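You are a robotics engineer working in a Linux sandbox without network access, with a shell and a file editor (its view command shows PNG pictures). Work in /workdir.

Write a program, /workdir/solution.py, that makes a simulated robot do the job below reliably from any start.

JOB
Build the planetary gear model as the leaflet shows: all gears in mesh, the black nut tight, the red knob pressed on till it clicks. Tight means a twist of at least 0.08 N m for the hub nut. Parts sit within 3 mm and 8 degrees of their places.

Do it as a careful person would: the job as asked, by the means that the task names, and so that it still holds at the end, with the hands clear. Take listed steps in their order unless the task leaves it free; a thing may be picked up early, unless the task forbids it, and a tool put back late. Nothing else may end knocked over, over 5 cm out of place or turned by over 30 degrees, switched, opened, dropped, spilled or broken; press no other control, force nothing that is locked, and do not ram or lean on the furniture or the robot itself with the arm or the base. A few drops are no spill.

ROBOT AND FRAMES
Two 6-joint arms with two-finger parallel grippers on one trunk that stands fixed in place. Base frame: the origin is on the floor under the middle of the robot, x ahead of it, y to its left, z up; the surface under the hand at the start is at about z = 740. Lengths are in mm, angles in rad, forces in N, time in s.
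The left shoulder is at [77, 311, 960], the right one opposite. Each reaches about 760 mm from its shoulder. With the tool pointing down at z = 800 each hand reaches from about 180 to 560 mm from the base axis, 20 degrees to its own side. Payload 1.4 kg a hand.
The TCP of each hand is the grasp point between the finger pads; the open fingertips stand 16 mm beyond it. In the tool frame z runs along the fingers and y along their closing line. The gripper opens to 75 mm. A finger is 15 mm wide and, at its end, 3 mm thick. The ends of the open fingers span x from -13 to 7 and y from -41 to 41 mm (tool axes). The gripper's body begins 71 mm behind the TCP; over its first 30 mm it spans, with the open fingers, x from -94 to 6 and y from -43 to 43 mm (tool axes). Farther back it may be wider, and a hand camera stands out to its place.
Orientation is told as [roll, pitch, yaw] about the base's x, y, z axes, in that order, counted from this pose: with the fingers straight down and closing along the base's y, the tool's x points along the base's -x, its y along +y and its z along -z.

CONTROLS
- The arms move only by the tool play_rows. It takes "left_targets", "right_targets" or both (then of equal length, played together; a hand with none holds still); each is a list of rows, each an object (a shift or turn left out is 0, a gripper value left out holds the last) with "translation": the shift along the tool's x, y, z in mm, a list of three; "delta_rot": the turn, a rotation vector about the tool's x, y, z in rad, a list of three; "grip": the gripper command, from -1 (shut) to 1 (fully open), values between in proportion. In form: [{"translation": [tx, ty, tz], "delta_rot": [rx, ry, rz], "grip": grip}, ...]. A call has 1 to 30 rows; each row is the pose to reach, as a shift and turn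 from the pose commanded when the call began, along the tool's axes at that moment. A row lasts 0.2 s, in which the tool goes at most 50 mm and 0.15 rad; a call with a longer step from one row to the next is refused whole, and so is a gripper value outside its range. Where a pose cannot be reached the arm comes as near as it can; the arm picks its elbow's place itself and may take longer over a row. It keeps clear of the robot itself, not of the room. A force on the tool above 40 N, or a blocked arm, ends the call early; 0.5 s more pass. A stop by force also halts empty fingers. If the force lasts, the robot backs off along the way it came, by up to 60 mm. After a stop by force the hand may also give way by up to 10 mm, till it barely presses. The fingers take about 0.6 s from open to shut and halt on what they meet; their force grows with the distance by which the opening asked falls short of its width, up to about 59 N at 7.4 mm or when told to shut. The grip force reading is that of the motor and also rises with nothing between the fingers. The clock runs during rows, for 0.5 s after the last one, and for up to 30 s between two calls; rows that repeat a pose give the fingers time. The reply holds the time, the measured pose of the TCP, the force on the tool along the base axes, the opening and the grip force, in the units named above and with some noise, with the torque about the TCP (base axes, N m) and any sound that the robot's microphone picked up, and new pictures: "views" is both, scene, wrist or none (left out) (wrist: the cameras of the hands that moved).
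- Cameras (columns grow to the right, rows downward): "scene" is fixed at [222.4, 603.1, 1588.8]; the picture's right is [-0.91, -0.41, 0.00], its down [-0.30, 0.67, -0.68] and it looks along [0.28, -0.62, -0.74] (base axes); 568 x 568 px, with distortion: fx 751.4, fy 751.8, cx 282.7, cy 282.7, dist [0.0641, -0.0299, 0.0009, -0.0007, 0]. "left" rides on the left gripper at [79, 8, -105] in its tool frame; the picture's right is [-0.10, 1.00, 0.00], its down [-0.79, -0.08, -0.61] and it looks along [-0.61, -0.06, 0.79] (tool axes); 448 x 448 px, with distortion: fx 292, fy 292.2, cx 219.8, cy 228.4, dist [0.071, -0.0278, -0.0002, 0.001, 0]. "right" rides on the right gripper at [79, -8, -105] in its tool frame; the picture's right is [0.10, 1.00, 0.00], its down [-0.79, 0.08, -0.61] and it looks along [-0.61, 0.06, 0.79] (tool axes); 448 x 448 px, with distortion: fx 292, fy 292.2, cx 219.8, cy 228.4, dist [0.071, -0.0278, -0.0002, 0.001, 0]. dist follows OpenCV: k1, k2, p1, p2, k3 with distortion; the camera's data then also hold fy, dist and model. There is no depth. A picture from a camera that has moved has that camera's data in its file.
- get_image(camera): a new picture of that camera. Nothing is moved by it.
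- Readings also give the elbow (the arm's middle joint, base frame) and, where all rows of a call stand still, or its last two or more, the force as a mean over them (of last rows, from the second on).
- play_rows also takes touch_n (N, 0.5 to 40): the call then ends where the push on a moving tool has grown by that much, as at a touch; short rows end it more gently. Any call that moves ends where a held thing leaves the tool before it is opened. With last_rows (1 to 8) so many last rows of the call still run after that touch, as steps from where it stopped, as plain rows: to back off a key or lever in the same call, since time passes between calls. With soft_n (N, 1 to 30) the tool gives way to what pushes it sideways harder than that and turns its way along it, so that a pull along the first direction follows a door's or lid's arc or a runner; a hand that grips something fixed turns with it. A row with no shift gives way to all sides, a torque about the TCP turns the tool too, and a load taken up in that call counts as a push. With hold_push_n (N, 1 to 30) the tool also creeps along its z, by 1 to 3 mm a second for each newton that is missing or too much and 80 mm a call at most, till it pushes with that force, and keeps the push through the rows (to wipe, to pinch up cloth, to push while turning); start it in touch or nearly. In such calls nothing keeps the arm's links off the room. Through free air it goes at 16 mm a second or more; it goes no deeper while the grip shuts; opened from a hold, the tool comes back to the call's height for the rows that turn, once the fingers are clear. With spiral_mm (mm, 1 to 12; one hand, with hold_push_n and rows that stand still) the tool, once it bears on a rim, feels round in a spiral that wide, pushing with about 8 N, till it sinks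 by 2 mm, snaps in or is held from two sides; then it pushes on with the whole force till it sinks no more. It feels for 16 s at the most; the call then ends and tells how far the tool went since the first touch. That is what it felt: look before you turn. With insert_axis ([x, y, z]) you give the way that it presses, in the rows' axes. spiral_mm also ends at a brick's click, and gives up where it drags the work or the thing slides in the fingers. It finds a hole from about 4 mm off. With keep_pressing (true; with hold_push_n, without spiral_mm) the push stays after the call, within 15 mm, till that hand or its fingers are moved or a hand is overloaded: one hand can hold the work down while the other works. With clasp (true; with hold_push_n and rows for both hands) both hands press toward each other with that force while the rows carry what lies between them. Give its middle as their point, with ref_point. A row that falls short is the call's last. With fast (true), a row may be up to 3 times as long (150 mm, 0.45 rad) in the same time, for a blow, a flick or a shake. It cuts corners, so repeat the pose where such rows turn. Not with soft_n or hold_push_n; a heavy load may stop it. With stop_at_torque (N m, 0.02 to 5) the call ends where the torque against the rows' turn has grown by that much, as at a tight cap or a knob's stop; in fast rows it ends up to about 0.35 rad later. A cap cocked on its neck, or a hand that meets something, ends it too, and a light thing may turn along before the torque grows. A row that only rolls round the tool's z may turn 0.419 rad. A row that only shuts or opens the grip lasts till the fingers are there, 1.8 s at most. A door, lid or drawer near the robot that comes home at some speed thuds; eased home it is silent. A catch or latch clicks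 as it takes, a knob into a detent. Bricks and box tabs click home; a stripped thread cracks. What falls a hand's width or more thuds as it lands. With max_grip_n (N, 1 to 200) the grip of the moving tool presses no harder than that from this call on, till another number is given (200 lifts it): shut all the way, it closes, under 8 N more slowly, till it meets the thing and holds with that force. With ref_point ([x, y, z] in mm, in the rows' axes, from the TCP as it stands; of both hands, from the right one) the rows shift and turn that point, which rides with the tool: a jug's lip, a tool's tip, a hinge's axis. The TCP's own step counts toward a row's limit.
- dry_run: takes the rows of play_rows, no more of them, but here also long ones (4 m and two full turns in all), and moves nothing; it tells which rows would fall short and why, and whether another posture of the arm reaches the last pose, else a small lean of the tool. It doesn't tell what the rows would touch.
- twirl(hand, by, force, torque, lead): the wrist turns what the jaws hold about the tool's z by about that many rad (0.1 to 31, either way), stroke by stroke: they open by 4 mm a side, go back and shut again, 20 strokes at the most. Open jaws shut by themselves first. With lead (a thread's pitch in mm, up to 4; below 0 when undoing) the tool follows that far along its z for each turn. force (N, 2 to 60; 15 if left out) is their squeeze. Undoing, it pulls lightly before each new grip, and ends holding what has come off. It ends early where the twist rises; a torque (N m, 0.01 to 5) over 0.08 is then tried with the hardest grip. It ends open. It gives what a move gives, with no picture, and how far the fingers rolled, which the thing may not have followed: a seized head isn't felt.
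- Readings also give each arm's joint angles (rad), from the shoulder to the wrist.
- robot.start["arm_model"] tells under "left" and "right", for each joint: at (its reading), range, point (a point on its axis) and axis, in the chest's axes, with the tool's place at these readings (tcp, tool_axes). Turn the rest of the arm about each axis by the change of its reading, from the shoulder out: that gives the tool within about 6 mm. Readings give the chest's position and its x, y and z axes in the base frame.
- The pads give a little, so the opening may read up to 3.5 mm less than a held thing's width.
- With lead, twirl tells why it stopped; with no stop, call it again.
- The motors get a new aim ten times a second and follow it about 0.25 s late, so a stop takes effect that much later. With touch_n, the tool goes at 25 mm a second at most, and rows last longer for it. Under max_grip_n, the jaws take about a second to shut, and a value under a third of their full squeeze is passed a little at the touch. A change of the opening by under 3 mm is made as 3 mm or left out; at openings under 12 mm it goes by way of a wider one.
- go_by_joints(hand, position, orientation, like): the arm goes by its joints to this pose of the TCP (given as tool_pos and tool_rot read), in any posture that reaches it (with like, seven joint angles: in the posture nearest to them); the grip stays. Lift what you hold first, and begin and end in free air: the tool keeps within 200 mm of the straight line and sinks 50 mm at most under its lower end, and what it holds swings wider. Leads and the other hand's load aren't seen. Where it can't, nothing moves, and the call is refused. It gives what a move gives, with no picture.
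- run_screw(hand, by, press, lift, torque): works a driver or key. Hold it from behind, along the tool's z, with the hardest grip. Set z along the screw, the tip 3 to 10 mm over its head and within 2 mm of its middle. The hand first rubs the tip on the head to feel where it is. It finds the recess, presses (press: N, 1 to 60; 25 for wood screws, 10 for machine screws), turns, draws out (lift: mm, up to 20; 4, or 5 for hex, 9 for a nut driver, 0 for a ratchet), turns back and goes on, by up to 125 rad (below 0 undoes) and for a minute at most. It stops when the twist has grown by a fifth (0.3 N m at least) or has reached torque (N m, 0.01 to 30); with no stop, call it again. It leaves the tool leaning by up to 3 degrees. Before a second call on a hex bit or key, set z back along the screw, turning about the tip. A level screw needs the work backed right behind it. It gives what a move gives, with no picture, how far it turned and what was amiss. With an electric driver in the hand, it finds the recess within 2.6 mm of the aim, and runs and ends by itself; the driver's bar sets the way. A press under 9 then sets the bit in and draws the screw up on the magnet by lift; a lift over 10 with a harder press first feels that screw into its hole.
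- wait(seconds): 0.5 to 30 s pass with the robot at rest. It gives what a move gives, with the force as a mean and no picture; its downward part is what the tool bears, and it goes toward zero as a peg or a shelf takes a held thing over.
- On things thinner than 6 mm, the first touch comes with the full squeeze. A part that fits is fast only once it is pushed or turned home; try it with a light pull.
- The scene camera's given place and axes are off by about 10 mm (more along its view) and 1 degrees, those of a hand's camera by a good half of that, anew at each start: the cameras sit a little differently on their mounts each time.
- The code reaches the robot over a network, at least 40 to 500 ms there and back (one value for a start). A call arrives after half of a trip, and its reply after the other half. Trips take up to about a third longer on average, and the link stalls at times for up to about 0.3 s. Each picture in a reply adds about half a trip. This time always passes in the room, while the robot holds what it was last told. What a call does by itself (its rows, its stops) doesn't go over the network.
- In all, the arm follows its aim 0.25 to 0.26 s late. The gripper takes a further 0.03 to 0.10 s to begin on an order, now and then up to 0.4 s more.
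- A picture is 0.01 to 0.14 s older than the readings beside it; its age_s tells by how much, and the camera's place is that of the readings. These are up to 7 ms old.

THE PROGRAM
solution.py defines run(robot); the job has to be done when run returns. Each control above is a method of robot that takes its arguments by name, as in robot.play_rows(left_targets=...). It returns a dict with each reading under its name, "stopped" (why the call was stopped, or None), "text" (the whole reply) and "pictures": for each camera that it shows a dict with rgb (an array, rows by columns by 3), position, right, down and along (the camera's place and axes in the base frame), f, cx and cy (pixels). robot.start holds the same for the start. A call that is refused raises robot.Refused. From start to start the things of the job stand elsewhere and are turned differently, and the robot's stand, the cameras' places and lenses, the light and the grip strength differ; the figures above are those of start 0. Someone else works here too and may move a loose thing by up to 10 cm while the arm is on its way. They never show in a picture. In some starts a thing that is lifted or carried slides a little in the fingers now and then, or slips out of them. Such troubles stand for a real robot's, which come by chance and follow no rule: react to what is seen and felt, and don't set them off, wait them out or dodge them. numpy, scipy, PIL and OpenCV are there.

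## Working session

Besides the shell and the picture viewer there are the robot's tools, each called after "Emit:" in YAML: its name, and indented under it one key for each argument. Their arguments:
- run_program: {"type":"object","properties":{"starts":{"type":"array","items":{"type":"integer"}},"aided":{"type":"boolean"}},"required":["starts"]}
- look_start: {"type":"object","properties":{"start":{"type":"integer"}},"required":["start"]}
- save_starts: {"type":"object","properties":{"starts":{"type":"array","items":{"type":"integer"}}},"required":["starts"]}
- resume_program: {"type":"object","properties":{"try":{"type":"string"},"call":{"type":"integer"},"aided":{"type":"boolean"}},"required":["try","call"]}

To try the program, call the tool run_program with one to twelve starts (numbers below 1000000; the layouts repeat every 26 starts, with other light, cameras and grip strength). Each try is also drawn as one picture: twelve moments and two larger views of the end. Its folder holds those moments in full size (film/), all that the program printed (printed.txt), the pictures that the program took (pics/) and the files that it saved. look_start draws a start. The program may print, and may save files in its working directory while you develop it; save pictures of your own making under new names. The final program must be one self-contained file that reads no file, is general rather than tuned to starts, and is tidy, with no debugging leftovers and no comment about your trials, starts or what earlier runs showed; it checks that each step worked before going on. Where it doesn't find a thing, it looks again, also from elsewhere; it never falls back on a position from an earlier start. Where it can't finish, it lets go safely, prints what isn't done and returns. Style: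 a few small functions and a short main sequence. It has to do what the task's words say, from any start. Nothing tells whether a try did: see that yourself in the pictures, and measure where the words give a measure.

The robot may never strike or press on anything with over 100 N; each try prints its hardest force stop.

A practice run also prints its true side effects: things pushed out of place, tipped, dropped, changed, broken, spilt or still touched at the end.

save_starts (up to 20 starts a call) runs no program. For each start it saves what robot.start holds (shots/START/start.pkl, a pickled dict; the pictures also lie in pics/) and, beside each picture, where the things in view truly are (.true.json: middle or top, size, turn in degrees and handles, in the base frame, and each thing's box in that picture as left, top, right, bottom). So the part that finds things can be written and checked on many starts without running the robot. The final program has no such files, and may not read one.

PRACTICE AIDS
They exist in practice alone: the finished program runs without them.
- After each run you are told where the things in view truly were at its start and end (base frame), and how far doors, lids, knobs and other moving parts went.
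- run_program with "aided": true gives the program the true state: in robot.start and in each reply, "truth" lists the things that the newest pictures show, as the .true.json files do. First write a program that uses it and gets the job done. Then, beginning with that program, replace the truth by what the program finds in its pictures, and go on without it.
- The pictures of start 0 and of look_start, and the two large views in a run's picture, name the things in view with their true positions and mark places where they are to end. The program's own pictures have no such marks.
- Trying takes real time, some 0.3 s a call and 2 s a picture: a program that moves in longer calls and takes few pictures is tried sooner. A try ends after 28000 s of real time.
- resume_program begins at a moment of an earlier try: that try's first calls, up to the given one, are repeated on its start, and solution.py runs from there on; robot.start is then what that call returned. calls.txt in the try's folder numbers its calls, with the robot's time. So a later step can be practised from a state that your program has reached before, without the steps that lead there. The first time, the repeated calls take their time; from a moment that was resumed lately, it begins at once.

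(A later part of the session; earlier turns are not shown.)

```bash
cd /workdir; cat src/d_see.py src/e_kin.py
```

```text
# ---------------------------------------------------------------- pictures

# Colours as log(red / green), log(blue / green) and log brightness, each less that of the table's wood.
SAMPLES = [(WOOD, 0, 0, 0), (WOOD, 0.01, 0, -0.55), (GREY, -0.22, 0.39, -0.3), (WHITE, -0.2, 0.34, 0.4),
           (BLACK, -0.2, 0.37, -1.3), (BLACK, 0, 0.05, -1.45), (ORANGE, 0.5, -0.33, -0.5), (ORANGE, 0.55, -0.33, -1.2),
           (YELLOW, 0, -0.75, -0.4), (YELLOW, 0, -0.75, -1.1), (BLUE, -0.72, 0.98, -0.5), (BLUE, -0.45, 0.85, -1.2),
           (GREEN, -0.95, -0.22, -0.7), (GREEN, -0.6, -0.25, -1.3), (RED, 0.8, 0.28, -0.6), (RED, 0.68, 0.1, -1.2)]
# MAY_LOOK[paint, colour]: how well a colour seen in a picture suits a paint in light, shade or mirror.
MAY_LOOK = np.eye(10, 9)
MAY_LOOK[[GREY, GREY, WHITE, BLACK, STEEL, STEEL, STEEL], [WHITE, BLACK, GREY, GREY, GREY, WHITE, BLACK]] = 0.8
MAY_LOOK[[ORANGE, YELLOW, BLUE, GREEN, RED, STEEL], [BLACK, BLACK, BLACK, BLACK, BLACK, WOOD]] = 0.4
WIDE = (6, 4, 2, 1, 0.7)  # pixels within which an edge is looked for, round by round
FOUND = 0.36  # the share of its edges that a part has to show


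def colours_of(rgb):
    logs = np.log(cv2.GaussianBlur(rgb.astype(np.float32), (0, 0), 0.7) + 8)
    tone = np.stack([logs[..., 0] - logs[..., 1], logs[..., 2] - logs[..., 1], logs.mean(2)], 2)
    some, wood = tone[::3, ::3].reshape(-1, 3), np.array([0.23, -0.4, 4.8])
    for spread in 0.2, 0.12, 0.08:
        alike = (length(some[:, :2] - wood[:2]) < spread) & (some[:, 2] > 4.2)
        if alike.sum() > 200:
            wood = np.median(some[alike], 0)
    samples, weight = np.array(SAMPLES), np.float32([1, 1, 0.45])
    points = (samples[:, 1:] + wood).astype(np.float32) * weight
    return samples[:, 0].astype(np.uint8)[((tone * weight) @ points.T - (points ** 2).sum(1) / 2).argmax(2)]


class View:
    """A picture, its lens, where the camera stood, and the known things that hide parts of it."""

    def __init__(self, picture):
        self.rgb = picture["rgb"]
        self.light = (self.rgb.astype(np.float32) / 255) ** 2.2
        self.colours = colours_of(self.rgb)
        self.focal = np.array([picture["f"], picture["fy"]])
        self.centre = np.array([picture["cx"], picture["cy"]])
        self.dist = picture["dist"]
        axes = Rotation.from_matrix(np.c_[picture["right"], picture["down"], picture["along"]])
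        self.pose = pose(picture["position"], axes.as_matrix())
        self.blockers = []

    def pixels(self, local):
        x, y = np.moveaxis(local[..., :2] / np.maximum(local[..., 2:], 1.0), -1, 0)
        k1, k2, p1, p2, _ = self.dist
        r2 = np.minimum(x * x + y * y, 1.5)
        gain = 1 + k1 * r2 + k2 * r2 * r2 + np.clip(2 * p1 * y + 2 * p2 * x, -0.01, 0.01)
        return np.stack([x * gain + p2 * r2, y * gain + p1 * r2], -1) * self.focal + self.centre

    def project(self, points):
        return self.pixels(carry(inv(self.pose), points))

    @cached_property
    def open_colours(self):
        return np.where(self.shadow(self.blockers), 9, self.colours).astype(np.uint8)

    def shadow(self, placed):
        """The pixels that these meshes cover."""
        mask = np.zeros(self.colours.shape, np.uint8)
        for mesh, frame in placed:
            for quad in np.clip(self.project(carry(frame, mesh.quads)) * 4, -9000, 9000).round().astype(np.int32):
                cv2.fillConvexPoly(mask, quad, 1, shift=2)
        return mask


def first_hits(rays, placed):
    """Depth, normal and paint of the nearest face on each ray, all in the camera's frame."""
    depth, normal, paint = np.full(len(rays), 1e5), np.zeros((len(rays), 3)), np.full(len(rays), -1)
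    for mesh, frame in placed:
        quads, normals = carry(frame, mesh.quads), mesh.normals @ frame[:3, :3].T
        level = (normals * quads[:, 0]).sum(1)
        front = np.flatnonzero(level < -1e-6)
        spots = quads[front, :, :2] / np.maximum(quads[front, :, 2:], 1.0)
        (left, top), (right, bottom) = spots.min(1).T, spots.max(1).T
        ray, face = np.nonzero((rays[:, :1] > left) & (rays[:, :1] < right) & (rays[:, 1:2] > top) & (rays[:, 1:2] < bottom))
        walls = np.cross(quads[front], np.roll(quads[front], -1, 1))
        inside = (np.einsum("nkj,nj->nk", walls[face], rays[ray]) <= 1e-9).all(1)
        ray, face = ray[inside], front[face[inside]]
        reach = level[face] / (rays[ray] * normals[face]).sum(1)
        np.minimum.at(depth, ray, reach)
        first = reach <= depth[ray]
        normal[ray[first]], paint[ray[first]] = normals[face[first]], mesh.paints[face[first]]
    return depth, normal, paint


class Edges:
    """Points on those edges of a mesh that a view should show, and the edges that it does show beside them."""

    def __init__(self, view, mesh, frame, others=(), spacing=2.0):
        self.view, local = view, inv(view.pose) @ frame
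        facing = ((mesh.quads[:, 0] - inv(local)[:3, 3]) * mesh.normals).sum(1) < 0
        one, other = facing[mesh.sides.T]
        ends = carry(local, mesh.ends)
        index = np.flatnonzero(((one != other) | (mesh.sharp & one)) & (ends[:, :, 2] > 30).all(1))
        marks = np.r_[0, np.cumsum(length(np.diff(view.pixels(ends[index]), axis=1)[:, 0]))]
        steps = np.arange(0.5, marks[-1], max(spacing, marks[-1] / 2500))
        which = np.searchsorted(marks, steps) - 1
        share, index = ((steps - marks[which]) / np.diff(marks)[which])[:, None], index[which]
        points = ends[index, 0] * (1 - share) + ends[index, 1] * share
        at, across = view.pixels(points), unit(np.cross(ends[index, 0], ends[index, 1]) * [1, 1, 0])
        placed = [(m, inv(view.pose) @ f) for m, f in [(mesh, frame), *others, *view.blockers]]
        rays = np.concatenate([points / points[:, 2:] + side * across * 0.1 / view.focal[0] for side in (-1, 1)])
        depth, normal, paint = [np.array(np.split(found, 2)) for found in first_hits(rays, placed)]
        differ = (np.abs(depth[0] - depth[1]) > 1.5) | (paint[0] != paint[1]) | ((normal[0] * normal[1]).sum(1) < 0.8)
        keep = differ & (depth.min(0) > points[:, 2] - 4) & ((at > 3) & (at < len(view.rgb) - 4)).all(1)
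        self.at, self.across, self.paints = at[keep], across[keep, :2], paint[:, keep]
        self.points = carry(view.pose, points[keep])
        self.index, self.share = index[keep], share[keep]  # dev

    def slopes(self, frame):
        """Pixels across each edge for each component of a nudge of the frame."""
        here = self.view.project(self.points)
        gain = np.stack([((self.view.project(self.points + 0.01 * axis) - here) * self.across).sum(1) * 100 for axis in np.eye(3)], 1)
        return np.c_[gain, np.cross(self.points - frame[:3, 3], gain)]

    def seen(self, reach):
        """Offsets of the picture's edges across each point, and how well each suits in contrast and colours."""
        steps = np.arange(-reach - 2, reach + 2.1, 0.5)
        lines = (self.at[:, None] + steps[:, None] * self.across[:, None]).astype(np.float32)
        along = (self.across[:, None, ::-1] * [0.8, -0.8]).astype(np.float32)
        light = sum(cv2.remap(self.view.light, lines + side * along, None, cv2.INTER_CUBIC, borderMode=cv2.BORDER_REPLICATE)
                    for side in (-1, 0, 1)) / 3
        slope = length(ndimage.gaussian_filter1d(light, 1.3, axis=1, order=1))
        before, here, after = slope[:, 3:-5], slope[:, 4:-4], slope[:, 5:-3]
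        peak = (here > before) & (here >= after)
        contrast = here / (np.abs(light[:, 4:-4]).mean(2) + 0.01) ** 0.55
        colours = cv2.remap(self.view.colours, lines, None, cv2.INTER_NEAREST, borderMode=cv2.BORDER_REPLICATE)
        strength = peak * contrast ** 2 / (contrast ** 2 + 0.035 ** 2)
        for (paint, opposite), side in zip((self.paints, self.paints[::-1]), (colours[:, :-8], colours[:, 8:])):
            suits = np.where(paint[:, None] < 0, 1 - (side == opposite[:, None]), MAY_LOOK[paint[:, None], side])
            strength = strength * (0.25 + 0.75 * suits)
        return steps[4:-4] + peak * 0.25 * (before - after) / np.minimum(before - 2 * here + after, -1e-9), strength


def fit(views, mesh, frame, doubt, others=(), widths=(4, 2, 1, 0.7)):
    """The frame in which the mesh's edges best lie on those of the views, and how much of them was found.
    The doubt is that of the first guess, as a nudge."""
    guess, prior = frame, np.diag(1 / np.array(doubt, float) ** 2)
    for width in widths:
        edges = [found for found in (Edges(view, mesh, frame, others) for view in views) if len(found.at)]
        if not edges:
            return frame, 0.0
        slopes = np.concatenate([found.slopes(frame) for found in edges])
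        offsets, strength = map(np.concatenate, zip(*(found.seen(np.ceil(3 * width)) for found in edges)))
        step, back = np.zeros(6), prior @ gap(frame, guess)
        for _ in range(8):
            pull = strength * np.exp(-0.5 * ((offsets - (slopes @ step)[:, None]) / width) ** 2)
            support = pull.sum(1) / (pull.sum(1) + 0.3)
            weighted = slopes.T * support / (2 * width) ** 2
            step = np.linalg.solve(weighted @ slopes + prior, weighted @ ((pull * offsets).sum(1) / (pull.sum(1) + 1e-9)) + back)
        frame = nudged(frame, step)
    return frame, support.sum() / max(len(support), 40)


def top_view(view, corner, shape, height, step):
    """The colours that the view shows in a level plane, on a grid; 9 where it shows none."""
    spots = np.stack([*(np.indices(shape) * step + np.reshape(corner, (2, 1, 1))), np.full(shape, height)], 2)
    return cv2.remap(view.open_colours, view.project(spots).astype(np.float32), None, cv2.INTER_NEAREST, borderValue=9)


def stencil(quads, step):
    """Weights that add up to 1 over a flat shape, and to -1 over a band round it."""
    half, band = int((np.abs(quads).max() + 9) / step), np.ones((int(12 / step) | 1,) * 2)
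    inside = np.zeros((2 * half + 1,) * 2, np.float32)
    for quad in ((quads[..., ::-1] / step + half) * 4).round().astype(np.int32):
        cv2.fillConvexPoly(inside, quad, 1, shift=2)
    around = cv2.dilate(inside, band) - inside
    return inside / inside.sum() - around / around.sum()


def search(view, kind, rest, centre, half, step, colours=None, count=1):
    """The best places for a part that lies like rest, within half of the centre, as (score up to 1, frame)."""
    corner, shape = np.subtract(centre[:2], half), tuple(int(2 * size / step) + 1 for size in np.broadcast_to(half, 2))
    worth = np.float32([-1] + [-0.3] * 8 + [0])
    worth[colours or kind.colours] = 1
    middle = carry(rest, kind.middle)
    level = np.median(carry(rest, kind.points)[:, 2]) if kind is not BASE else PLATE + TABLE
    plane = worth[top_view(view, corner, shape, level, step)]
    slant = np.clip((centre[:2] - view.pose[:2, 3]) / (view.pose[2, 3] - level), -2, 2)
    period = kind.period if tilt_of(rest) < 1 else np.pi
    best, turns = np.zeros(shape, np.float32), np.zeros(shape)
    for yaw in circle(max(1, round(period / 0.13)), period) if (plane > 0).any() else []:
        quads = carry(spun(kind, rest, yaw), kind.mesh.quads) - [*middle[:2], level]
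        scores = cv2.filter2D(plane, -1, stencil(quads[..., :2] + quads[..., 2:] * slant, step), borderType=cv2.BORDER_CONSTANT) / 2
        turns[scores > best], best = yaw, np.maximum(scores, best)
    found = []
    for _ in range(count):
        cell = np.unravel_index(best.argmax(), shape)
        found.append((best[cell], flat(*(corner + step * np.array(cell) - middle[:2])) @ spun(kind, rest, turns[cell])))
        cv2.circle(best, (int(cell[1]), int(cell[0])), int(18 / step), 0, -1)
    return found


def fit_part(views, kind, frame, doubt, others=(), widths=WIDE):
    """Fits a part from the guess and from each of its twins; gives the best frame and support."""
    yaws = circle(kind.twins, kind.same) if tilt_of(frame) < 1 else (0, np.pi)
    tries = [fit(views, kind.mesh, spun(kind, frame, yaw), doubt, others, widths[:-1]) for yaw in yaws]
    return fit(views, kind.mesh, max(tries, key=lambda found: found[1])[0], doubt, others, widths[-2:])


# ---------------------------------------------------------------- the arms' geometry

DOWN = np.diag([-1.0, 1, -1, 1])
UPPER_ARM, FOREARM, WRIST, HAND = 264.0, np.array([245.0, 60.0]), 74.0, np.array([44.0, 0, 166.3])
# Joints are counted so that both arms share them: swing, shoulder, elbow, pitch, lean, roll.
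LOW_LIMITS, HIGH_LIMITS = np.array([-2.5, -1.45, -1.05, -3.0, -1.45, -2.0]), np.array([2.5, 2.0, 1.2, -0.1, 1.45, 2.0])


def tool_of(foot, joints):
    """The tool's frame, for an arm whose swing axis passes through foot at the shoulder's height."""
    swing, shoulder, elbow, pitch, lean, roll = joints
    return (flat(*foot, swing) @ flat(20) @ tipped(shoulder) @ flat(z=UPPER_ARM) @ tipped(elbow) @ flat(FOREARM[0], 0, FOREARM[1])
            @ tipped(pitch) @ flat(z=-WRIST) @ pose(rotation=turn([lean, 0, 0])) @ flat(yaw=roll) @ DOWN @ flat(*HAND))


def joints_of(foot, tools):
    """The joints for one or many tool frames, and how far (rad) they are inside their limits."""
    x, y, z = np.moveaxis(tools[..., :3, 3] - tools[..., :3, :3] @ HAND - foot, -1, 0)
    swing, axes = np.arctan2(y, x), (tools @ DOWN)[..., :3, :3]
    cos, sin = np.cos(swing)[..., None], np.sin(swing)[..., None]
    out, side = cos * axes[..., 0, :] + sin * axes[..., 1, :], cos * axes[..., 1, :] - sin * axes[..., 0, :]
    slope = np.arctan2(out[..., 2], axes[..., 2, 2])
    ahead, up = np.hypot(x, y) - 20 + WRIST * np.sin(slope), z + WRIST * np.cos(slope)
    fore = length(FOREARM)
    bend = np.arccos(np.clip((ahead ** 2 + up ** 2 - UPPER_ARM ** 2 - fore ** 2) / (2 * UPPER_ARM * fore), -1, 1))
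    shoulder = np.arctan2(ahead, up) - np.arctan2(fore * np.sin(bend), UPPER_ARM + fore * np.cos(bend))
    elbow = bend - np.arctan2(*FOREARM)
    lean, roll = -np.arcsin(np.clip(side[..., 2], -1, 1)), np.arctan2(side[..., 0], side[..., 1])
    joints = np.stack([swing, shoulder, elbow, slope - shoulder - elbow, lean, roll], -1)
    return joints, np.minimum(joints - LOW_LIMITS, HIGH_LIMITS - joints).min(-1)


def off_trunk(tools):
    """How far (mm) the gripper's back, fingers and camera stay from the space that the robot keeps round its trunk."""
    x, _, z, _ = np.moveaxis(tools @ np.array([[-70, 0, -92, 1], [-18, 0, -24, 1], [90, 0, -105, 1]]).T, -2, 0)
    return (np.hypot(np.maximum(x - 186, 0), np.maximum(z - 860, 0)) - [50, 30, 10]).min(-1)


def sag(joints):
    """What the links' own weight adds to the joints' readings."""
    upper, fore, hand = np.cumsum(joints[1:4])
    return np.array([0, 10 * np.sin(upper) - 7 * np.cos(fore), 7 * np.cos(fore), -7 * np.sin(hand), 0, 0]) / 1000


def levers(joints, point=(0, 0, 0)):
    """How fast a point of the tool rises with each joint."""
    heights = [carry(tool_of(np.zeros(3), joints + step), point)[2] for step in np.r_[np.zeros((1, 6)), np.eye(6) / 1000]]
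    return (np.array(heights[1:]) - heights[0]) * 1000
```

```bash
cd /workdir; cat src/f_arm.py src/g_bench.py
```

```text
# ---------------------------------------------------------------- one arm

FRICTION = np.array([8.5, 26, 18, 15, 15, 14]) / 1000  # rad by which a joint trails its command
BACKLASH = np.array([3.1, 1.7, 0.5, 0.4, 1.7, 1.9]) / 1000  # rad by which it trails its own reading
RUN_UP = np.array([8, 20, 15, 20, 14, 14]) / 1000  # rad that it needs to settle into sliding one way
STIFFNESS = np.array([80, 80, 80, 10, 10, 10]) * 1000.0  # N mm per rad


class Mishap(Exception):
    """A step went wrong in a way that calls for a fresh look."""


class Arm:
    """Moves one hand by its joints, and knows where it truly is from the readings and what its camera taught it."""

    def __init__(self, robot, side):
        self.robot, self.side, self.sign = robot, side, 1 if side == "left" else -1
        self.foot = np.array(robot.start["chest position"]) + [60, 300 * self.sign, 0]
        self.offsets, self.trim = np.zeros(6), np.zeros((2, 6))
        self.grip, self.weight, self.load, self.hold, self.parked, self.clicks = 1.0, 0.0, None, None, False, 0
        self.note(robot.start)
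        self.aim, self.unsure = self.read, True
        self.told_mount = self.mount = inv(self.read) @ View(robot.start["pictures"][side]).pose

    def note(self, reply):
        self.reply, self.opening = reply, reply[self.side + "_opening"]
        rotation = Rotation.from_euler("xyz", reply[self.side + "_tool_rot"]).as_matrix()
        self.read = pose(reply[self.side + "_tool_pos"], rotation) @ DOWN
        self.clicks += "snap" in reply["text"] or "click" in reply["text"]

    @property
    def joints(self):
        read, aim = joints_of(self.foot, np.array([self.read, self.aim]))[0]
        return read + self.offsets + sag(read) + BACKLASH * np.tanh(4 * (read - aim) / FRICTION)

    @property
    def tool(self):
        return tool_of(self.foot, self.joints)

    def solve(self, frame):
        """The joints for a tool frame; beyond the arm's reach, the tool leans outward till it gets there."""
        x, y = unit(frame[:2, 3] - self.foot[:2])
        joints, room = joints_of(self.foot, np.array([nudged(frame, [0, 0, 0, y * lean, -x * lean, 0]) for lean in np.arange(0, 0.8, 0.02)]))
        return np.clip(joints[(room > 0).argmax()], LOW_LIMITS, HIGH_LIMITS)

    def look(self):
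        view = View(self.robot.get_image(camera=self.side)["pictures"][self.side])
        self.read = view.pose @ inv(self.told_mount)
        view.arm, view.joints, view.opening = self, self.joints - self.offsets, self.opening
        self.place(view)
        keep(view)  # dev
        return view

    def place(self, view):
        view.tool = tool_of(self.foot, view.joints + self.offsets)
        view.pose, view.blockers = view.tool @ self.mount, [(fingers(view.opening), view.tool), (BODY, view.tool)]

    def own(self, view):
        """The view in the tool's frame."""
        view = copy(view)
        view.pose, view.blockers = self.mount, [(mesh, np.eye(4)) for mesh, _ in view.blockers]
        return view

    def steps(self, start, end):
        """Tool frames from start to end, both joints, each within a row's limits of the one before."""
        step = gap(tool_of(self.foot, start), tool_of(self.foot, end))
        if length(step[:3]) < 48 and length(step[3:]) < 0.145:
            return [tool_of(self.foot, end)]
        return self.steps(start, (start + end) / 2) + self.steps((start + end) / 2, end)

    def play(self, rows, push=0.0):
        """Commands these joints, a row each, pushing down with so many newtons; raises Mishap at an early end."""
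        if self.unsure:
            angles = Rotation.from_matrix((self.read @ DOWN)[:3, :3]).as_euler("xyz")
            self.aim = pose(self.read[:3, 3], turn(turn_of(self.read)))
            with suppress(self.robot.Refused):
                self.note(self.robot.go_by_joints(hand=self.side, position=list(self.aim[:3, 3]), orientation=list(angles)))
                self.unsure = False
            log("   resync", self.unsure, gap(self.aim, self.read)); remark(self.reply)  # dev
        loads = self.weight - np.broadcast_to(push, len(rows))
        rows = [row - self.offsets - sag(row) + (load and load * levers(row, PAD) / STIFFNESS) for row, load in zip(rows, loads)]
        rows = [joints_of(self.foot, self.aim)[0], *np.clip(rows, LOW_LIMITS - 0.05, HIGH_LIMITS + 0.06)]
        frames, self.parked = [frame for pair in zip(rows, rows[1:]) for frame in self.steps(*pair)], False
        for first in range(0, len(frames), 30):
            chunk = frames[first:first + 30]
            targets = [{"translation": list(step[:3, 3]), "delta_rot": list(turn_of(step)), "grip": self.grip} for step in inv(self.aim) @ chunk]
            self.note(self.robot.play_rows(**{self.side + "_targets": targets}))
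            self.aim = chunk[-1]
            remark(self.reply)  # dev
            if self.reply["stopped"] or "out of reach" in self.reply["text"]:
                self.aim, self.unsure = self.read, True
                raise Mishap(self.reply["stopped"] or "out of reach")

    def open(self, opening):
        self.grip = float(np.clip(opening / 37.5 - 1, -1, 1))
        self.note(self.robot.play_rows(**{self.side + "_targets": [{"grip": self.grip}]}))
        remark(self.reply)  # dev

    def follow(self, frames, push=0.0):
        """Moves through the frames, a row each, with each joint's command ahead by its friction."""
        last, lead, rows = self.joints, np.zeros(6), []
        for joints in map(self.solve, frames):
            lead, last = np.clip(lead + 4 * (joints - last), -FRICTION, FRICTION), joints
            rows.append(joints + lead)
        self.play(rows + rows[-1:], np.pad(np.broadcast_to(push, len(rows)), (0, 1), "edge"))

    def glide(self, goal, pace=12.0):
        start = self.tool
        step = gap(start, goal)
        count = int(max(length(step[:3]) / pace, length(step[3:]) / 0.08)) + 2
        self.follow([nudged(start, step * share) for share in np.arange(1, count + 1) / count])

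    def rise(self, height, pace=12.0):
        self.glide(raised(self.tool, height), pace)

    def sink(self, goal, rise=12, depth=0):
        """Backs up, then comes down through the goal and on by depth, with every joint sliding its own fixed way
        so that friction repeats itself. Gives the joints wanted at the end, and the trim for that way."""
        heights = np.r_[np.linspace(rise, 0, 9), -np.linspace(0, depth, int(depth / 4 + 1.9))[1:], -depth]
        path = np.array([self.solve(raised(goal, height)) for height in heights])
        way = np.array([1, 1, 1 if path[8, 2] > path[0, 2] else -1, -1, -1, 1])
        trim = self.trim[int(way[2] > 0)]
        fade = np.maximum(1 - (1 - heights[:, None] / rise) * [1.6, 1, 1, 1, 1.6, 1.6], 0)
        path -= way * np.maximum(RUN_UP - way * (path[8] - path[0]), 0) * fade
        self.play([path[0] - way * FRICTION] * 2 + list(path + way * FRICTION + trim))
        return path[-1], trim

    def land(self, goal, within=2.0, rise=12):
        """Comes to rest on a goal in free air, and learns from the miss."""
        for _ in range(3):
            wanted, trim = self.sink(goal, rise)
            miss = gap(self.tool, goal)
            if length(miss[:3]) < 7:
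                trim[:] = np.clip(trim + 0.4 * (wanted - self.joints), -0.02, 0.02)
            log("   land", miss[:3], np.degrees(miss[3:]), (self.joints - wanted) * 1000, trim * 1000)  # dev
            if length(miss[:3] * [1, 1, 0.5]) < within:
                break

    def points(self):
        """Points of the hand and its load, in the tool's frame."""
        return np.r_[hand_points(self.opening), carry(self.hold, self.load.kind.points)] if self.load else hand_points(self.opening)

    def travel(self, goal, parts, floor=70):
        """Goes to the goal by the joints, as high as the parts on the way require; on long ways, floor mm up at least."""
        relief, points = Relief([part for part in parts if part is not self.load], 15), self.points()
        start, end = self.joints, self.solve(goal)
        ends = gap(self.tool, goal)
        relief.heights = np.maximum(relief.heights + 15, TABLE + floor * (length(ends[:2]) > 60))
        count = int(max(length(ends[:3]) / 36, np.abs(end - start).max() / 0.1, length(ends[3:]) / 0.11)) + 3
        frames = [tool_of(self.foot, joints) for joints in np.linspace(start, end, count)]
        needs = ndimage.maximum_filter1d(np.maximum([-relief.headroom(carry(frame, points)) for frame in frames], 0), 3)
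        lifts = np.minimum(np.maximum.accumulate(needs), np.maximum.accumulate(needs[::-1])[::-1])
        rows = [self.solve(raised(frame, lift)) for frame, lift in zip(frames, lifts)]
        if lifts[0] > 3:
            self.rise(lifts[0])
        leads = FRICTION * np.clip((end - start) * 20, -1, 1)
        self.play([row + leads for row in rows[1:] + rows[-1:]])
        if lifts[-1] > 3:
            self.glide(goal)


# ---------------------------------------------------------------- finding things

LYING = [4, 4, 3, 0.012, 0.012, 0.15]  # the doubt about a part that lies on the table
COUNTS = {RACK: 1, PLANET: 3, SUN: 1, RING: 1, KEEPER: 1, CRANK: 1, NUT: 1, KNOB: 1, BEARING: 3}


def viewpoints(arm, point, distance, parts, yaws=(0, -0.5, 0.5, -1, 1, -1.4, 1.4), pitches=(0, 0.2, 0.4, 0.6, 0.8)):
    """Free tool frames from which the point shows in the middle of the picture's open half, plainest first."""
    heading, frames = np.arctan2(*(point - arm.foot)[1::-1]), []
    relief, points = Relief([part for part in parts if part is not arm.load], 15), arm.points()
    for yaw, pitch in sorted(((yaw, pitch) for yaw in yaws for pitch in pitches), key=lambda pair: abs(pair[0]) + 1.5 * abs(pair[1])):
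        frame = pose(point) @ flat(yaw=heading + yaw) @ tipped(-pitch) @ DOWN @ pose(np.array([0.33, 0, -0.94]) * distance - arm.mount[:3, 3])
        if joints_of(arm.foot, frame)[1] > 0.05 and off_trunk(frame) > 15 and relief.headroom(carry(frame, points)) > 20:
            frames.append(frame)
    return frames


def calibrate(arms, groups, mount_doubt):
    """Finds the joints' offsets, the cameras' mounts and the base's places under which all sightings agree.
    A group holds the sightings of one place, each as (view, the base's frame in the camera's).
    Gives the last place and its misfit in mm."""
    guesses = [group[0][0].pose @ group[0][1] for group in groups]

    def unpack(values):
        own = dict(zip(arms, values[:24].reshape(2, 12)))
        return ({arm: part[:6] * [0.015, 0.01, 0.01, 0.03, 0.03, 0.04] for arm, part in own.items()},
                {arm: nudged(arm.mount, part[6:] * mount_doubt) for arm, part in own.items()},
                [flat(*guess[:2, 3] + 30 * part[:2], TABLE, yaw_of(guess) + 0.2 * part[2]) for guess, part in zip(guesses, values[24:].reshape(-1, 3))])

    def misfit(values):
        offsets, mounts, places = unpack(values)
        gaps = [gap(place, tool_of(view.arm.foot, view.joints + offsets[view.arm]) @ mounts[view.arm] @ seen)
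                for place, group in zip(places, groups) for view, seen in group]
        return np.r_[values, np.ravel(gaps * np.array([1.5, 1.5, 1.5, 300, 300, 300]))]

    result = least_squares(misfit, np.zeros(24 + 3 * len(groups)), loss="soft_l1")
    offsets, mounts, places = unpack(result.x)
    for arm in arms:
        arm.offsets, arm.mount = offsets[arm], mounts[arm]
    return places[-1], np.sqrt(np.mean(result.fun[-6 * len(groups[-1]):] ** 2)) / 1.5


def find_fingers(arm, views):
    """Corrects the camera's mount by where the open fingers show in its pictures."""
    views = [arm.own(view) for view in views]
    for view in views:
        view.blockers = [(BODY, flat(z=21))]
    frame, support = fit(views, fingers(views[0].opening), np.eye(4), [3, 3, 3, 0.002, 0.002, 0.002], widths=WIDE)
    log("fingers", frame[:3, 3], support)  # dev
    if support > FOUND:
        arm.mount = inv(frame) @ arm.mount


def table_in(views):
    """Which cells of a relief are table: the outline round the largest patch of wood."""
    colours = np.array([top_view(view, Relief.CORNER, np.array(Relief.SHAPE) // 4, TABLE, 4) for view in views])
    patches = ndimage.label(ndimage.binary_opening(2 * (colours == WOOD).sum(0) > (colours < 9).sum(0), iterations=3))[0]
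    cells = np.argwhere(patches == np.bincount(patches.ravel())[1:].argmax() + 1)
    return cv2.fillConvexPoly(np.zeros(Relief.SHAPE, np.uint8), cv2.convexHull(4 * cells[:, ::-1].astype(np.int32)), 1)


def bearing_rests(rack, point):
    """How a bearing seen near this point may lie at the rack: on a peg, leaning on a post, on the strip or beside it."""
    x, y = carry(inv(rack), point)[:2]
    post = min(POSTS, key=lambda post: abs(post[0] - x))
    distance, rests = np.hypot(x - post[0], y), []
    if distance < 13:
        rests.append(flat(*post, 12))
    if 6 < distance < 24:
        rests.append(flat(*post, 0, np.arctan2(y, x - post[0])) @ flat(14, 0, 8.8) @ tipped(0.37))
    if distance > 12:
        rests.append(flat(x, y, 5 if abs(x) < 75 and abs(y) < 18 else 0))
    return [rack @ rest for rest in rests]


class Bench:
    """The two arms and what is known of the things on the table."""

    def __init__(self, robot):
        self.robot, self.arms = robot, [Arm(robot, "right"), Arm(robot, "left")]
        self.parts, self.sightings, self.base, self.table = [], [], None, None
        TRUTH["bench"] = self  # dev

    def all(self, kind):
        return [part for part in self.parts if part.kind is kind]

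    def around(self, part):
        """The meshes that may hide a part."""
        loads = [arm.load for arm in self.arms]
        return [other.placed for other in self.parts if other not in (part, *loads) and not other.lost
                and length(other.centre - part.centre) < 30 + other.kind.radius + part.kind.radius]

    def go(self, arm, goal):
        for other in self.arms:
            if other is not arm:
                self.park(other)
        arm.travel(goal, self.parts)

    def look_from(self, arm, frame):
        """A picture from this tool frame, or from as near to it as the arm came."""
        with suppress(Mishap):
            self.go(arm, frame)
        return arm.look()

    def park(self, arm):
        if not arm.parked:
            arm.travel(flat(*arm.foot[:2], 0, arm.sign * 0.6) @ flat(270, 0, 940) @ DOWN, self.parts)
            arm.parked = True

    def overview(self):
        views = []
        for arm in self.arms:
            arm.open(75)
            for swing, reach, pitch in [(-0.25, 290, 0), (-0.25, 430, 0.4), (0.25, 430, 0.4), (0.7, 430, 0.4), (0.85, 300, 0), (0.3, 290, 0)]:
                views.append(self.look_from(arm, flat(*arm.foot[:2], 0, -arm.sign * swing) @ flat(reach, 0, 950) @ tipped(-pitch) @ DOWN))
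        return views

    def views_of(self, point, distance, count):
        """Pictures of a point from a few sides, by the nearer arm."""
        arm = min(self.arms, key=lambda arm: length(arm.foot - point))
        arm.open(75)
        frames = next((frames for extra in (0, 50, 120) if (frames := viewpoints(arm, point, distance + extra, self.parts))), [])
        return [self.look_from(arm, frame) for frame in frames[:3 * count:3]]

    def spot(self, views, kind, known=()):
        """The likeliest places of a kind in the views, apart from each other and from the known places, best first."""
        found, taken = [], list(known)
        for view in views:
            axis = view.pose[:3, :3] @ [0, -0.35, 1]
            centre = view.pose[:3, 3] + axis * (TABLE - view.pose[2, 3]) / axis[2]
            for rest in raised(np.array(kind.rests), TABLE):
                for score, frame in search(view, kind, rest, centre, 340, 2.5, count=COUNTS.get(kind, 1) + 2):
                    middle = carry(frame, kind.middle)
                    if score > 0.35 and 150 < middle[0] < 860:
                        found.append(search(view, kind, rest, middle, 30 + kind.radius, 1.5)[0])
        found.sort(key=lambda item: -item[0])
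        log("spot", kind.name, [("%.2f" % s, carry(f, kind.middle)[:2].round()) for s, f in found[:6]])  # dev
        frames = []
        for score, frame in found:
            middle = carry(frame, kind.middle)
            if score > 0.45 and all(length((middle - other)[:2]) > 35 for other in taken):
                frames.append(frame)
                taken.append(middle)
        return frames

    def learn_arms(self):
        """Looks at the base from many postures and calibrates both arms on it; tells whether the sightings agree."""
        group = []
        for arm in self.arms:
            arm.open(75)
            for distance in 240, 300, 370:
                frames = viewpoints(arm, self.base.centre - [0, 0, 12], distance, self.parts, pitches=(-0.3, 0, 0.25, 0.5, 0.7))
                if len(frames) > 5:
                    break
            joints, chosen = joints_of(arm.foot, np.reshape(frames, (-1, 4, 4)))[0], [0][:len(frames)]
            while len(chosen) < min(7, len(frames)):
                chosen.append(length((joints[:, None] - joints[chosen]) * [1, 1, 1, 1, 1, 0.5]).min(1).argmax())
            for index in sorted(chosen, key=lambda index: joints[index, 5] + joints[index, 4]):
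                view = self.look_from(arm, frames[index])
                frame = search(view, BASE, flat(z=TABLE), self.base.centre, 190, 2)[0][1]
                frame, support = fit_part([view], BASE, frame, [15, 15, 15, 0.08, 0.08, 0.1], widths=(12, 8, 8) + WIDE)
                log("sight", view.number, frame[:3, 3], np.degrees(turn_of(frame)), "%.2f" % support)  # dev
                if support > 0.44:
                    group.append((view, inv(view.pose) @ frame))
                    self.base.frame = flat(*frame[:2, 3], TABLE, yaw_of(frame))
        if len(group) < 6:
            return False
        calibrate(self.arms, self.sightings + [group], [4, 4, 5, 0.01, 0.01, 0.01])
        for arm in {view.arm for view, _ in group}:
            find_fingers(arm, [view for view, _ in group if view.arm is arm])
        self.base.frame, misfit = calibrate(self.arms, self.sightings + [group], [0.5, 0.5, 0.5, 0.003, 0.003, 0.003])
        log("calibrated %.2f" % misfit, [(a.offsets * 1000, gap(a.told_mount, a.mount) * [1, 1, 1, 1e3, 1e3, 1e3]) for a in self.arms], truly(self.base))  # dev
        if misfit < 1.5:
            self.sightings.append(group)
        return misfit < 1.5

    def find_bearings(self, views):
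        """The frames of the bearings at the rack, clearest first."""
        rack, found = self.all(RACK)[0], []
        frame, support = fit_part(views, RACK, rack.frame, [6, 6, 4, 0.012, 0.012, 0.05], widths=(8,) + WIDE)
        log("rack", frame[:3, 3], np.degrees(turn_of(frame)), "%.2f" % support)  # dev
        if support > FOUND:
            rack.frame = frame
        for _, dark in search(views[-1], BEARING, raised(rack.frame, 9), rack.centre, 105, 1.0, [BLACK], 6):
            for rest in bearing_rests(rack.frame, dark[:3, 3]):
                tilt = 0.1 if tilt_of(inv(rack.frame) @ rest) > 0.1 else 0.02
                found.append(fit(views, BEARING.mesh, rest, [3, 3, 0.7, tilt, tilt, 0.01], [rack.placed], WIDE))
        frames = []
        for frame, support in sorted(found, key=lambda item: -item[1]):
            if support > FOUND and all(length((frame - other)[:2, 3]) > 17 for other in frames):
                frames.append(frame)
                log("  bearing", frame[:3, 3], np.degrees(tilt_of(frame)).round(), "%.2f" % support, truly(Part(BEARING, frame)))  # dev
        return frames

    def at_rack(self, part):
        return part.kind is BEARING and any((np.abs(carry(inv(rack.frame), part.centre)[:2]) < [88, 31]).all() for rack in self.all(RACK))

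    def notice(self, view, part):
        """Finds a loose part in the view, up to a hand's width from where it was; tells how far it has gone."""
        kind, old = part.kind, part.centre
        if self.at_rack(part):
            frames = [frame for frame in self.find_bearings([view]) if length(frame[:3, 3] - old) < 20]
        else:
            frames, others = [], self.lookalikes(part)
            guesses = [(score - length(carry(frame, kind.middle) - old) / 500, frame) for rest in kind.rests
                       for score, frame in search(view, kind, raised(rest, TABLE), old, 125 + kind.radius, 1.5, count=len(others) + 1)
                       if score > 0.3 and all(length((carry(frame, kind.middle) - other)[:2]) > kind.radius + 5 for other in others)]
            for _, frame in sorted(guesses, key=lambda item: -item[0])[:2]:
                frames.append(fit_part([view], kind, frame, self.doubt(part), self.around(part)))
            log("  notice", kind.name, ["%.2f" % s for s, _ in guesses], ["%.2f" % s for _, s in frames])  # dev
            frames = [frame for frame, support in sorted(frames, key=lambda item: -item[1]) if support > FOUND]
        if not frames:
            return np.inf
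        part.frame, part.lost = turned_like(kind, frames[0], part.frame), False
        log("  noticed", view.number, kind.name, part.centre, part.centre - old, truly(part))  # dev
        return length((part.centre - old)[:2])

    def doubt(self, part):
        return np.add(LYING, [0, 0, 0, 0.05, 0.05, 0] if part.kind is KNOB or tilt_of(part.frame) > 0.1 else 0)

    def locate(self, view, part):
        return self.sight_base(view) if part is self.base else self.notice(view, part)

    def lookalikes(self, part):
        """The middles of the known parts that might be taken for this one."""
        return [other.centre for other in self.parts if other is not part and not other.lost
                and (other.kind is part.kind or {other.kind, part.kind} == {BEARING, NUT})]

    def guesses(self, part):
        """Frames in which a lost part may lie: where it was, near there, at the rack, or anywhere on the table."""
        known, spot = self.lookalikes(part), part.centre * [1, 1, 0] + [0, 0, TABLE]
        yield part.frame
        yield from self.spot(self.views_of(spot, 270, 2), part.kind, known)[:3]
        if part.kind is BEARING:
            yield from self.racked(known)
        yield from self.spot(self.overview(), part.kind, known)[:3]

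    def racked(self, known=()):
        """The frames of the bearings at the rack, apart from those at the known places."""
        rack = self.all(RACK)[0]
        if rack.lost:
            self.seek(rack)
        return [frame for frame in self.find_bearings(self.views_of(rack.centre, 200, 2)) if all(length(frame[:3, 3] - place) > 15 for place in known)]

    def seek(self, part):
        for part.frame in self.guesses(part):
            if any(self.locate(view, part) < np.inf for view in self.views_of(part.centre, 170 + part.kind.radius, 1)):
                return
        raise Mishap(f"the {part.kind.name} is nowhere to be seen")

    def set_base(self, frame):
        self.base.frame = frame
        for part in self.parts:
            if part.seat is not None:
                part.frame = frame @ part.seat

    def sight_base(self, view):
        """Places the base, and all that is built on it, by this view; tells how far it has gone."""
        old, found = self.base.frame, []
        held = [(view.arm.load.kind.mesh, view.tool @ view.arm.hold)] if view.arm.load else []
        for moved in False, True:
            guess = flat(*old[:2, 3], TABLE, yaw_of(old))
            if moved:
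                guess = search(view, BASE, flat(z=TABLE), old[:3, 3], 220, 2, list(range(1, 9)))[0][1]
                guess = guess @ flat(yaw=np.pi / 2 * np.round(yaw_of(inv(guess) @ old) / (np.pi / 2)))
            others = held + [(part.kind.mesh, guess @ part.seat) for part in self.parts if part.seat is not None and part is not view.arm.load]
            found.append(fit([view], BASE.mesh, guess, [6, 6, 4, 0.001, 0.001, 0.03], others, (8,) + WIDE))
            log("  base", view.number, gap(old, found[-1][0]) * [1, 1, 1, 57, 57, 57], "%.2f" % found[-1][1])  # dev
            if found[-1][1] > FOUND:
                break
        frame, support = max(found, key=lambda item: item[1])
        self.base.lost = support < FOUND - 0.08
        if self.base.lost:
            return np.inf
        self.set_base(frame)
        return length((frame - old)[:2, 3])

    def settle(self, view, part, heights=(0,), turns=1):
        """Finds a built-in part over its seat, from these heights and so many turns, and notes how it is turned.
        Tells how far it stands over the seat; infinite if it doesn't show."""
        kind, seat = part.kind, self.base.frame @ part.seat
        tilt = 0.04 if kind is CRANK else 0.02
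        doubt = [0.4 + (kind is RING), 0.4 + (kind is RING), 3 if len(heights) > 1 else 0.7, tilt, tilt, 0.15]
        others = self.around(part) + ([(view.arm.load.kind.mesh, view.tool @ view.arm.hold)] if view.arm.load else [])
        tries = [fit([view], kind.mesh, seat @ flat(z=height, yaw=yaw), doubt, others, WIDE[1:3]) for height in heights for yaw in circle(turns, kind.same)]
        frame, support = fit([view], kind.mesh, max(tries, key=lambda found: found[1])[0], doubt, others, WIDE[2:])
        log("  settle", view.number, kind.name, gap(seat, frame) * [1, 1, 1, 57, 57, 57], "%.2f" % support, truly(Part(kind, frame)))  # dev
        if support < FOUND - 0.12:
            return np.inf
        part.frame, part.seat = frame, part.seat @ flat(yaw=yaw_of(inv(seat) @ frame))
        return gap(seat, frame)[2]

    def survey(self):
        """Calibrates the arms on the base and finds the other parts; one that doesn't show is marked as lost."""
        views = self.overview()
        self.table = table_in(views)
        for frame in self.spot(views, BASE)[:2]:
            self.base = Part(BASE, frame)
            self.parts = [self.base]
            if self.learn_arms() or self.learn_arms():
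                break
        else:
            raise Mishap("the base wasn't found")
        for view in views:
            view.arm.place(view)
            del view.open_colours
        for kind, count in COUNTS.items():
            frames = self.racked() if kind is BEARING else self.spot(views, kind)
            self.parts += [Part(kind, frame) for frame in frames[:count]]
            self.parts += [Part(kind, flat(480, 0, TABLE), lost=True) for _ in range(count - len(frames))]
        return True
```

```bash
cd /workdir; cat src/h_plan.py src/i_work.py
```

```text
# ---------------------------------------------------------------- choosing the hand, the grip and the place

Grip = namedtuple("Grip", "frame width fits")  # the tool's frame in the part's; whether it will do for building in
Move = namedtuple("Move", "arm grip goal final")
PITCHES = np.array([0, 0.25, 0.45, 0.6, 0.72, 0.82])
PLAY = 16  # mm by which the fingers open wider than the part


def grips(width, spots, fits=True, pitches=PITCHES, frame=np.eye(4)):
    """Grips with the pads' middle at each (x, y, z, yaw), the tool pitched about the line on which they close."""
    return [Grip(frame @ flat(*spot) @ tipped(-pitch) @ DOWN @ pose(-PAD), width, fits and abs(pitch) < 0.3)
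            for spot in spots for pitch in pitches]


def all_round(x, y, z, count=24, start=0.0):
    return [(x, y, z, start + yaw) for yaw in circle(count)]


LAID = inv(KNOB.rests[0])
RIGHTING = grips(18.8, [(6, 0, 9.4, np.pi)], False, [0.72], LAID)[0]  # a grip by which the lying knob can be stood up
GRIPS = {
    BASE: grips(7.6, all_round(0, 0, 57)),
    BEARING: grips(21, all_round(0, 0, 6)),
    PLANET: grips(39.7, all_round(0, 0, 8, 12, np.pi / 12)),
    SUN: grips(20, all_round(0, 0, 23)) + grips(14, all_round(0, 0, 32, 6), False, (0.9, 1.0)),
    RING: grips(13.4, [spot for angle in circle(18) + np.pi / 36 for spot in all_round(57.9 * np.cos(angle), 57.9 * np.sin(angle), 8, 2, angle + np.pi / 2)]),
    KEEPER: [grip for skew in (0, -0.35, 0.35) for x, y in PINS for grip in grips(19, all_round(x, y, 5.5, 2, np.arctan2(y, x) + skew), not skew)],
    CRANK: grips(26, all_round(0, 0, 5.5, 2)) + grips(6, all_round(52, 0, 16), False),
    NUT: grips(27.4, all_round(0, 0, 11)),
    KNOB: (grips(18.8, all_round(0, 0, 19)) + grips(18.8, all_round(6, 0, 9.4, 2), False, np.r_[PITCHES, -PITCHES[1:4]], LAID)
           + grips(26, all_round(0, 0, 9, 2, np.pi / 2), False, frame=LAID)),
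}


def strain(arm, tools):
    """How awkward each of these tool frames is for the arm; infinite if it can't come down on it."""
    (joints, room), high, trunk = joints_of(arm.foot, tools), joints_of(arm.foot, raised(tools, 25))[1], off_trunk(tools)
    cost = 2 * np.arccos(np.clip(-tools[..., 2, 2], -1, 1)) + 0.15 * np.abs(joints[..., 5]) + 2 * np.maximum(0.35 - room, 0)
    return np.where((np.minimum(room, high) > 0.04) & (trunk > 12), cost + np.maximum(40 - trunk, 0) / 60, np.inf)


def crowding(reliefs, tool, openings):
    """How close the hand comes to other things there, by a narrow and a wide relief; infinite if it would touch."""
    points = carry(tool, np.concatenate([hand_points(opening) for opening in openings]))
    narrow, wide = (relief.headroom(points) for relief in reliefs)
    return np.inf if narrow < -3.5 else 0.6 * (wide < -3.5)


def best_move(bench, part, goals, costs, final):
    """The easiest way to take the part to one of the goals, or None."""
    others = [other for other in bench.parts if other is not part and (part is not bench.base or other.seat is None)]
    reliefs, options = [Relief(others, margin) for margin in (3, 8)], []
    for arm in bench.arms:
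        for grip in GRIPS[part.kind]:
            tool = part.frame @ grip.frame
            cost = strain(arm, tool) + 0.1 * length(gap(arm.tool, tool)[3:]) + 0.2 * arm.parked if grip.fits or not final else np.inf
            if cost < np.inf and len(goals):
                totals = cost + crowding(reliefs, tool, (grip.width, grip.width + PLAY)) + costs + strain(arm, goals @ grip.frame) * (1 + final)
                options += [(totals[index], Move(arm, grip, goals[index], final)) for index in totals.argsort()[:24]]
    best, found = np.inf, None
    for cost, move in sorted(options, key=lambda option: option[0]):
        if cost >= best:
            break
        cost += crowding(reliefs, move.goal @ move.grip.frame, (move.grip.width, move.grip.width + 10))
        if cost < best:
            best, found = cost, move
    if found: log("plan", part.kind.name, found.arm.side, "final" if final else found.goal[:3, 3], "cost %.2f" % best, "tilt %.2f" % tilt_of(part.frame @ found.grip.frame @ DOWN), "rolls", [joints_of(found.arm.foot, f @ found.grip.frame)[0][5].round(1) for f in (part.frame, found.goal)])  # dev
    return found


def clear_of_trunk(frames):
    """Whether a base in each of these frames leaves the hand room at all its pins."""
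    return (frames[..., 0, :2] @ np.transpose(PINS)).min(-1) + frames[..., 0, 3] > 291


def builders(bench):
    """The arms that reach all over the base with the fingers pointing down."""
    return [arm for arm in bench.arms if 250 < length((bench.base.centre - arm.foot)[:2]) < 435 and clear_of_trunk(bench.base.frame)]


def free_places(bench, part, rests, arms):
    """Frames in which the part would lie on bare table, handy for one of these arms; and what speaks against each."""
    bare = (Relief([other for other in bench.parts if other is not part and (part is not bench.base or other.seat is None)], 0).heights == TABLE) * bench.table
    cells = np.mgrid[0:480:20, 200:1200:20].reshape(2, -1).T
    room = cv2.distanceTransform(bare, cv2.DIST_L2, 5)[tuple(cells.T)] - part.kind.radius
    spots = cells + Relief.CORNER
    strays, ways = np.array([np.abs(length(spots - arm.foot[:2]) - 350) for arm in arms]), length(spots - part.centre[:2])
    costs = strays.min(0) / 100 + np.maximum((110 if part.kind is KNOB else 50) - room, 0) / 30 + ways / 1000 + (ways < 40)
    if part is bench.base:
        costs += np.minimum(strays.max(0), 100) / 50
    good = np.flatnonzero((room > (8 if part is bench.base else 22)) & (strays.min(0) < 75) & (spots[:, 0] > 240))
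    good = good[costs[good].argsort()[:150]]
    middle = pose(-part.kind.middle * [1, 1, 0])
    turns = [flat(yaw=yaw) @ middle @ rest for yaw in circle(12) for rest in rests]
    frames = (np.array([flat(*spot, TABLE) for spot in spots[good]]).reshape(-1, 1, 4, 4) @ turns).reshape(-1, 4, 4)
    keep = clear_of_trunk(flat(-8) @ frames) | (part is not bench.base)
    return frames[keep], np.repeat(costs[good], len(turns))[keep]


def next_move(bench, part, seats):
    """Straight to a seat if a grip allows it; else to a place on the table from which one will, upright if that can be done."""
    arms, lying = len(seats) and builders(bench) or bench.arms, tilt_of(part.frame) > 1
    move = best_move(bench, part, seats, 0, True) if len(seats) else None
    choices = [([np.eye(4)], [grip for grip in GRIPS[part.kind] if grip.fits]), (part.kind.rests[:1], [RIGHTING])]
    for rests, later in choices[:1 + lying]:
        if not move:
            goals, costs = free_places(bench, part, rests, arms)
            costs += 3 * np.min([strain(arm, goals @ grip.frame) for arm in arms for grip in later], 0)
            move = best_move(bench, part, goals, costs, False)
    return move


def best_drag(bench, part):
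    """The arm, and the tool frames from and to which its shut fingertips can drag the part nearer."""
    others = [other for other in bench.parts if other is not part]
    reliefs, points = [Relief(others, margin) for margin in (3, 8)], carry(part.frame, part.kind.points)
    axis = part.centre if tilt_of(part.frame) > 1 else part.frame[:3, 3]
    radii, options = length((points - axis)[:, :2]), []
    for arm, side, lean, aside in product(bench.arms, (-1, 1), (0.6, 0.7, 0.8, 0.9, 1.0), (0, -0.4, 0.4, -0.8, 0.8)):
        top = flat(*axis[:2], points[radii < radii.min() + 4, 2].max(), np.arctan2(*(axis - arm.foot)[1::-1]))
        start = top @ flat(-radii.min() - 1) @ tipped(-lean) @ flat(yaw=side * np.pi / 2) @ DOWN @ flat(z=-15)
        shift = top[:3, :3] @ [-60 * np.cos(aside), 60 * np.sin(aside), 0]
        lane = min(reliefs[1].headroom(points + share * shift) for share in (0.5, 1))
        cost = strain(arm, start) + abs(aside) + 3 * (lane < -5) + sum(crowding(reliefs, pose(share * shift) @ start, (0,)) for share in (0, 0.5, 1))
        options.append((cost, arm, start, pose(shift) @ start))
    cost, *drag = min(options, key=lambda option: option[0])
    log("drag", part.kind.name, drag[0].side, "cost %.2f" % cost, "tilt %.2f" % tilt_of(drag[1] @ DOWN))  # dev
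    if cost == np.inf:
        raise Mishap(f"the {part.kind.name} is out of reach")
    return drag


# ---------------------------------------------------------------- picking up and setting down

BASE_WEIGHT = 7.0


def review(bench, view, part):
    """Finds the part and its loose neighbours in the view; tells how far the part has gone."""
    for other in bench.parts:
        if other is not part and other.seat is None and length(other.centre - part.centre) < 70 + other.kind.radius + part.kind.radius:
            if other.kind not in (RACK, BEARING) and not other.lost and (np.abs(view.project(other.centre) - view.centre) < 190).all():
                bench.locate(view, other)
                other.lost = False
    gone = bench.locate(view, part)
    if gone == np.inf:
        part.lost = True
        raise Mishap(f"the {part.kind.name} isn't where it was")
    return gone


def draw_near(bench, part):
    """Drags a part that no grip reaches toward the robot, with the shut fingers pressed on its top."""
    for height in 70, 30:
        arm, start, end = best_drag(bench, part)
        arm.open(0)
        bench.go(arm, raised(start, height))
        review(bench, arm.look(), part)
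    arm, start, end = best_drag(bench, part)
    arm.open(0)
    bench.go(arm, raised(start, 18))
    arm.sink(start, 15)
    log("   drag from", gap(start, arm.tool))  # dev
    arm.follow([start] * 3 + [nudged(start, gap(start, end) * share) for share in np.linspace(0, 1, 16)], 2.5)
    log("   drag to", gap(end, arm.tool))  # dev
    part.frame = pose((arm.tool - start)[:3, 3] * [1, 1, 0]) @ part.frame
    arm.rise(40)


def grasp(arm, part, grip, rise=18):
    """Comes down round the part from rise mm above, and shuts the fingers on it."""
    goal = part.frame @ grip.frame
    for _ in range(3):
        arm.sink(goal, rise)
        miss = gap(arm.tool, goal)
        log("   sink", miss[:3], np.degrees(miss[3:]))  # dev
        if length(miss[:2]) < 2.2 and abs(miss[2]) < 3:
            break
    arm.open(0)
    log("   shut", arm.opening, grip.width)  # dev
    if abs(arm.opening + 1 - grip.width) > 3.5:
        part.lost = part.seat is None
        arm.open(grip.width + PLAY)
        raise Mishap(f"the fingers missed the {part.kind.name}")
    arm.load, arm.hold = part, inv(arm.tool) @ part.frame
    arm.hold[1, 3] -= (arm.hold @ grip.frame)[1, 3]


def take(bench, part, seats):
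    """Picks the part up with a grip that suits its next move, and gives that move; or only drags it nearer."""
    for height in 65, 28:
        move = next_move(bench, part, seats)
        if not move:
            return draw_near(bench, part)
        arm, grip = move[:2]
        arm.open(grip.width + PLAY)
        bench.go(arm, raised(part.frame @ grip.frame, height))
        gone = review(bench, arm.look(), part)
    if gone > 12:
        raise Mishap(f"the {part.kind.name} has moved")
    arm.land(raised(part.frame @ grip.frame, 20), within=3)
    grasp(arm, part, grip)
    arm.weight = BASE_WEIGHT * (part is bench.base)
    arm.rise(25, pace=6)
    return move


def check_hold(arm, view):
    """Measures how the load sits in the fingers."""
    if arm.opening < 3:
        raise Mishap(f"the {arm.load.kind.name} has slipped out")
    mesh, tries = joined([(arm.load.kind.mesh, inv(pose(PAD)) @ arm.hold)]), []
    for doubt, widths in ([2, 0.6, 1.2, 0.012, 0.03, 0.05], WIDE), ([5, 0.6, 4, 0.012, 0.12, 0.05], (12, 8) + WIDE):
        tries.append(fit([arm.own(view)], mesh, pose(PAD), doubt, widths=widths))
        log("  hold", view.number, gap(pose(PAD), tries[-1][0]) * [1, 1, 1, 57, 57, 57], "%.2f" % tries[-1][1])  # dev
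        if tries[0][1] > FOUND:
            break
    frame, support = tries[-1] if tries[-1][1] > tries[0][1] + 0.06 else tries[0]
    if support > 0.2:
        arm.hold = frame @ inv(pose(PAD)) @ arm.hold


def let_go(arm):
    part, arm.load, arm.weight = arm.load, None, 0.0
    if part:
        part.frame = arm.tool @ arm.hold
    arm.open(min(arm.opening + 10, 75))
    arm.rise(35, pace=6)


def put_down(bench, arm, goal):
    """Sets the load on the table."""
    part = arm.load
    bench.go(arm, raised(goal @ inv(arm.hold), 35))
    if part is not bench.base:
        check_hold(arm, arm.look())
    arm.sink(goal @ inv(arm.hold), 20, depth=5)
    if arm.weight:
        arm.weight = 0.0
        arm.follow([goal @ inv(arm.hold)] * 5, np.linspace(-BASE_WEIGHT, 1, 5))
    log("   put", gap(arm.tool @ arm.hold, goal))  # dev
    let_go(arm)
    part.frame = goal if tilt_of(goal) > 1 else flat(*part.frame[:2, 3], TABLE, yaw_of(part.frame))
    if part is bench.base:
        bench.set_base(part.frame)


def shift_base(bench):
    """Carries the base by its shaft to where an arm can build on it, and calibrates the arms there."""
    move = take(bench, bench.base, [])
    if move:
        put_down(bench, move.arm, move.goal)
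        bench.learn_arms()


def recover(bench):
    """After a mishap: sets down what is still held, notes where anything fell, and lifts the hands clear."""
    for arm in bench.arms:
        part = arm.load
        if part:
            arm.open(0)
        if part and arm.opening < 3:
            frame, arm.load, arm.weight = arm.tool @ arm.hold, None, 0.0
            part.frame, part.lost = flat(*frame[:2, 3], TABLE, yaw_of(frame)), part.seat is None
        elif part and part.seat is None:
            arm.rise(20)
            goals, costs = free_places(bench, part, [part.kind.rests[0] if tilt_of(arm.tool @ arm.hold) > 1 else np.eye(4)], [arm])
            put_down(bench, arm, goals[(costs + strain(arm, goals @ inv(arm.hold))).argmin()])
        if arm.load or arm.tool[2, 3] < TABLE + 110:
            let_go(arm)
```

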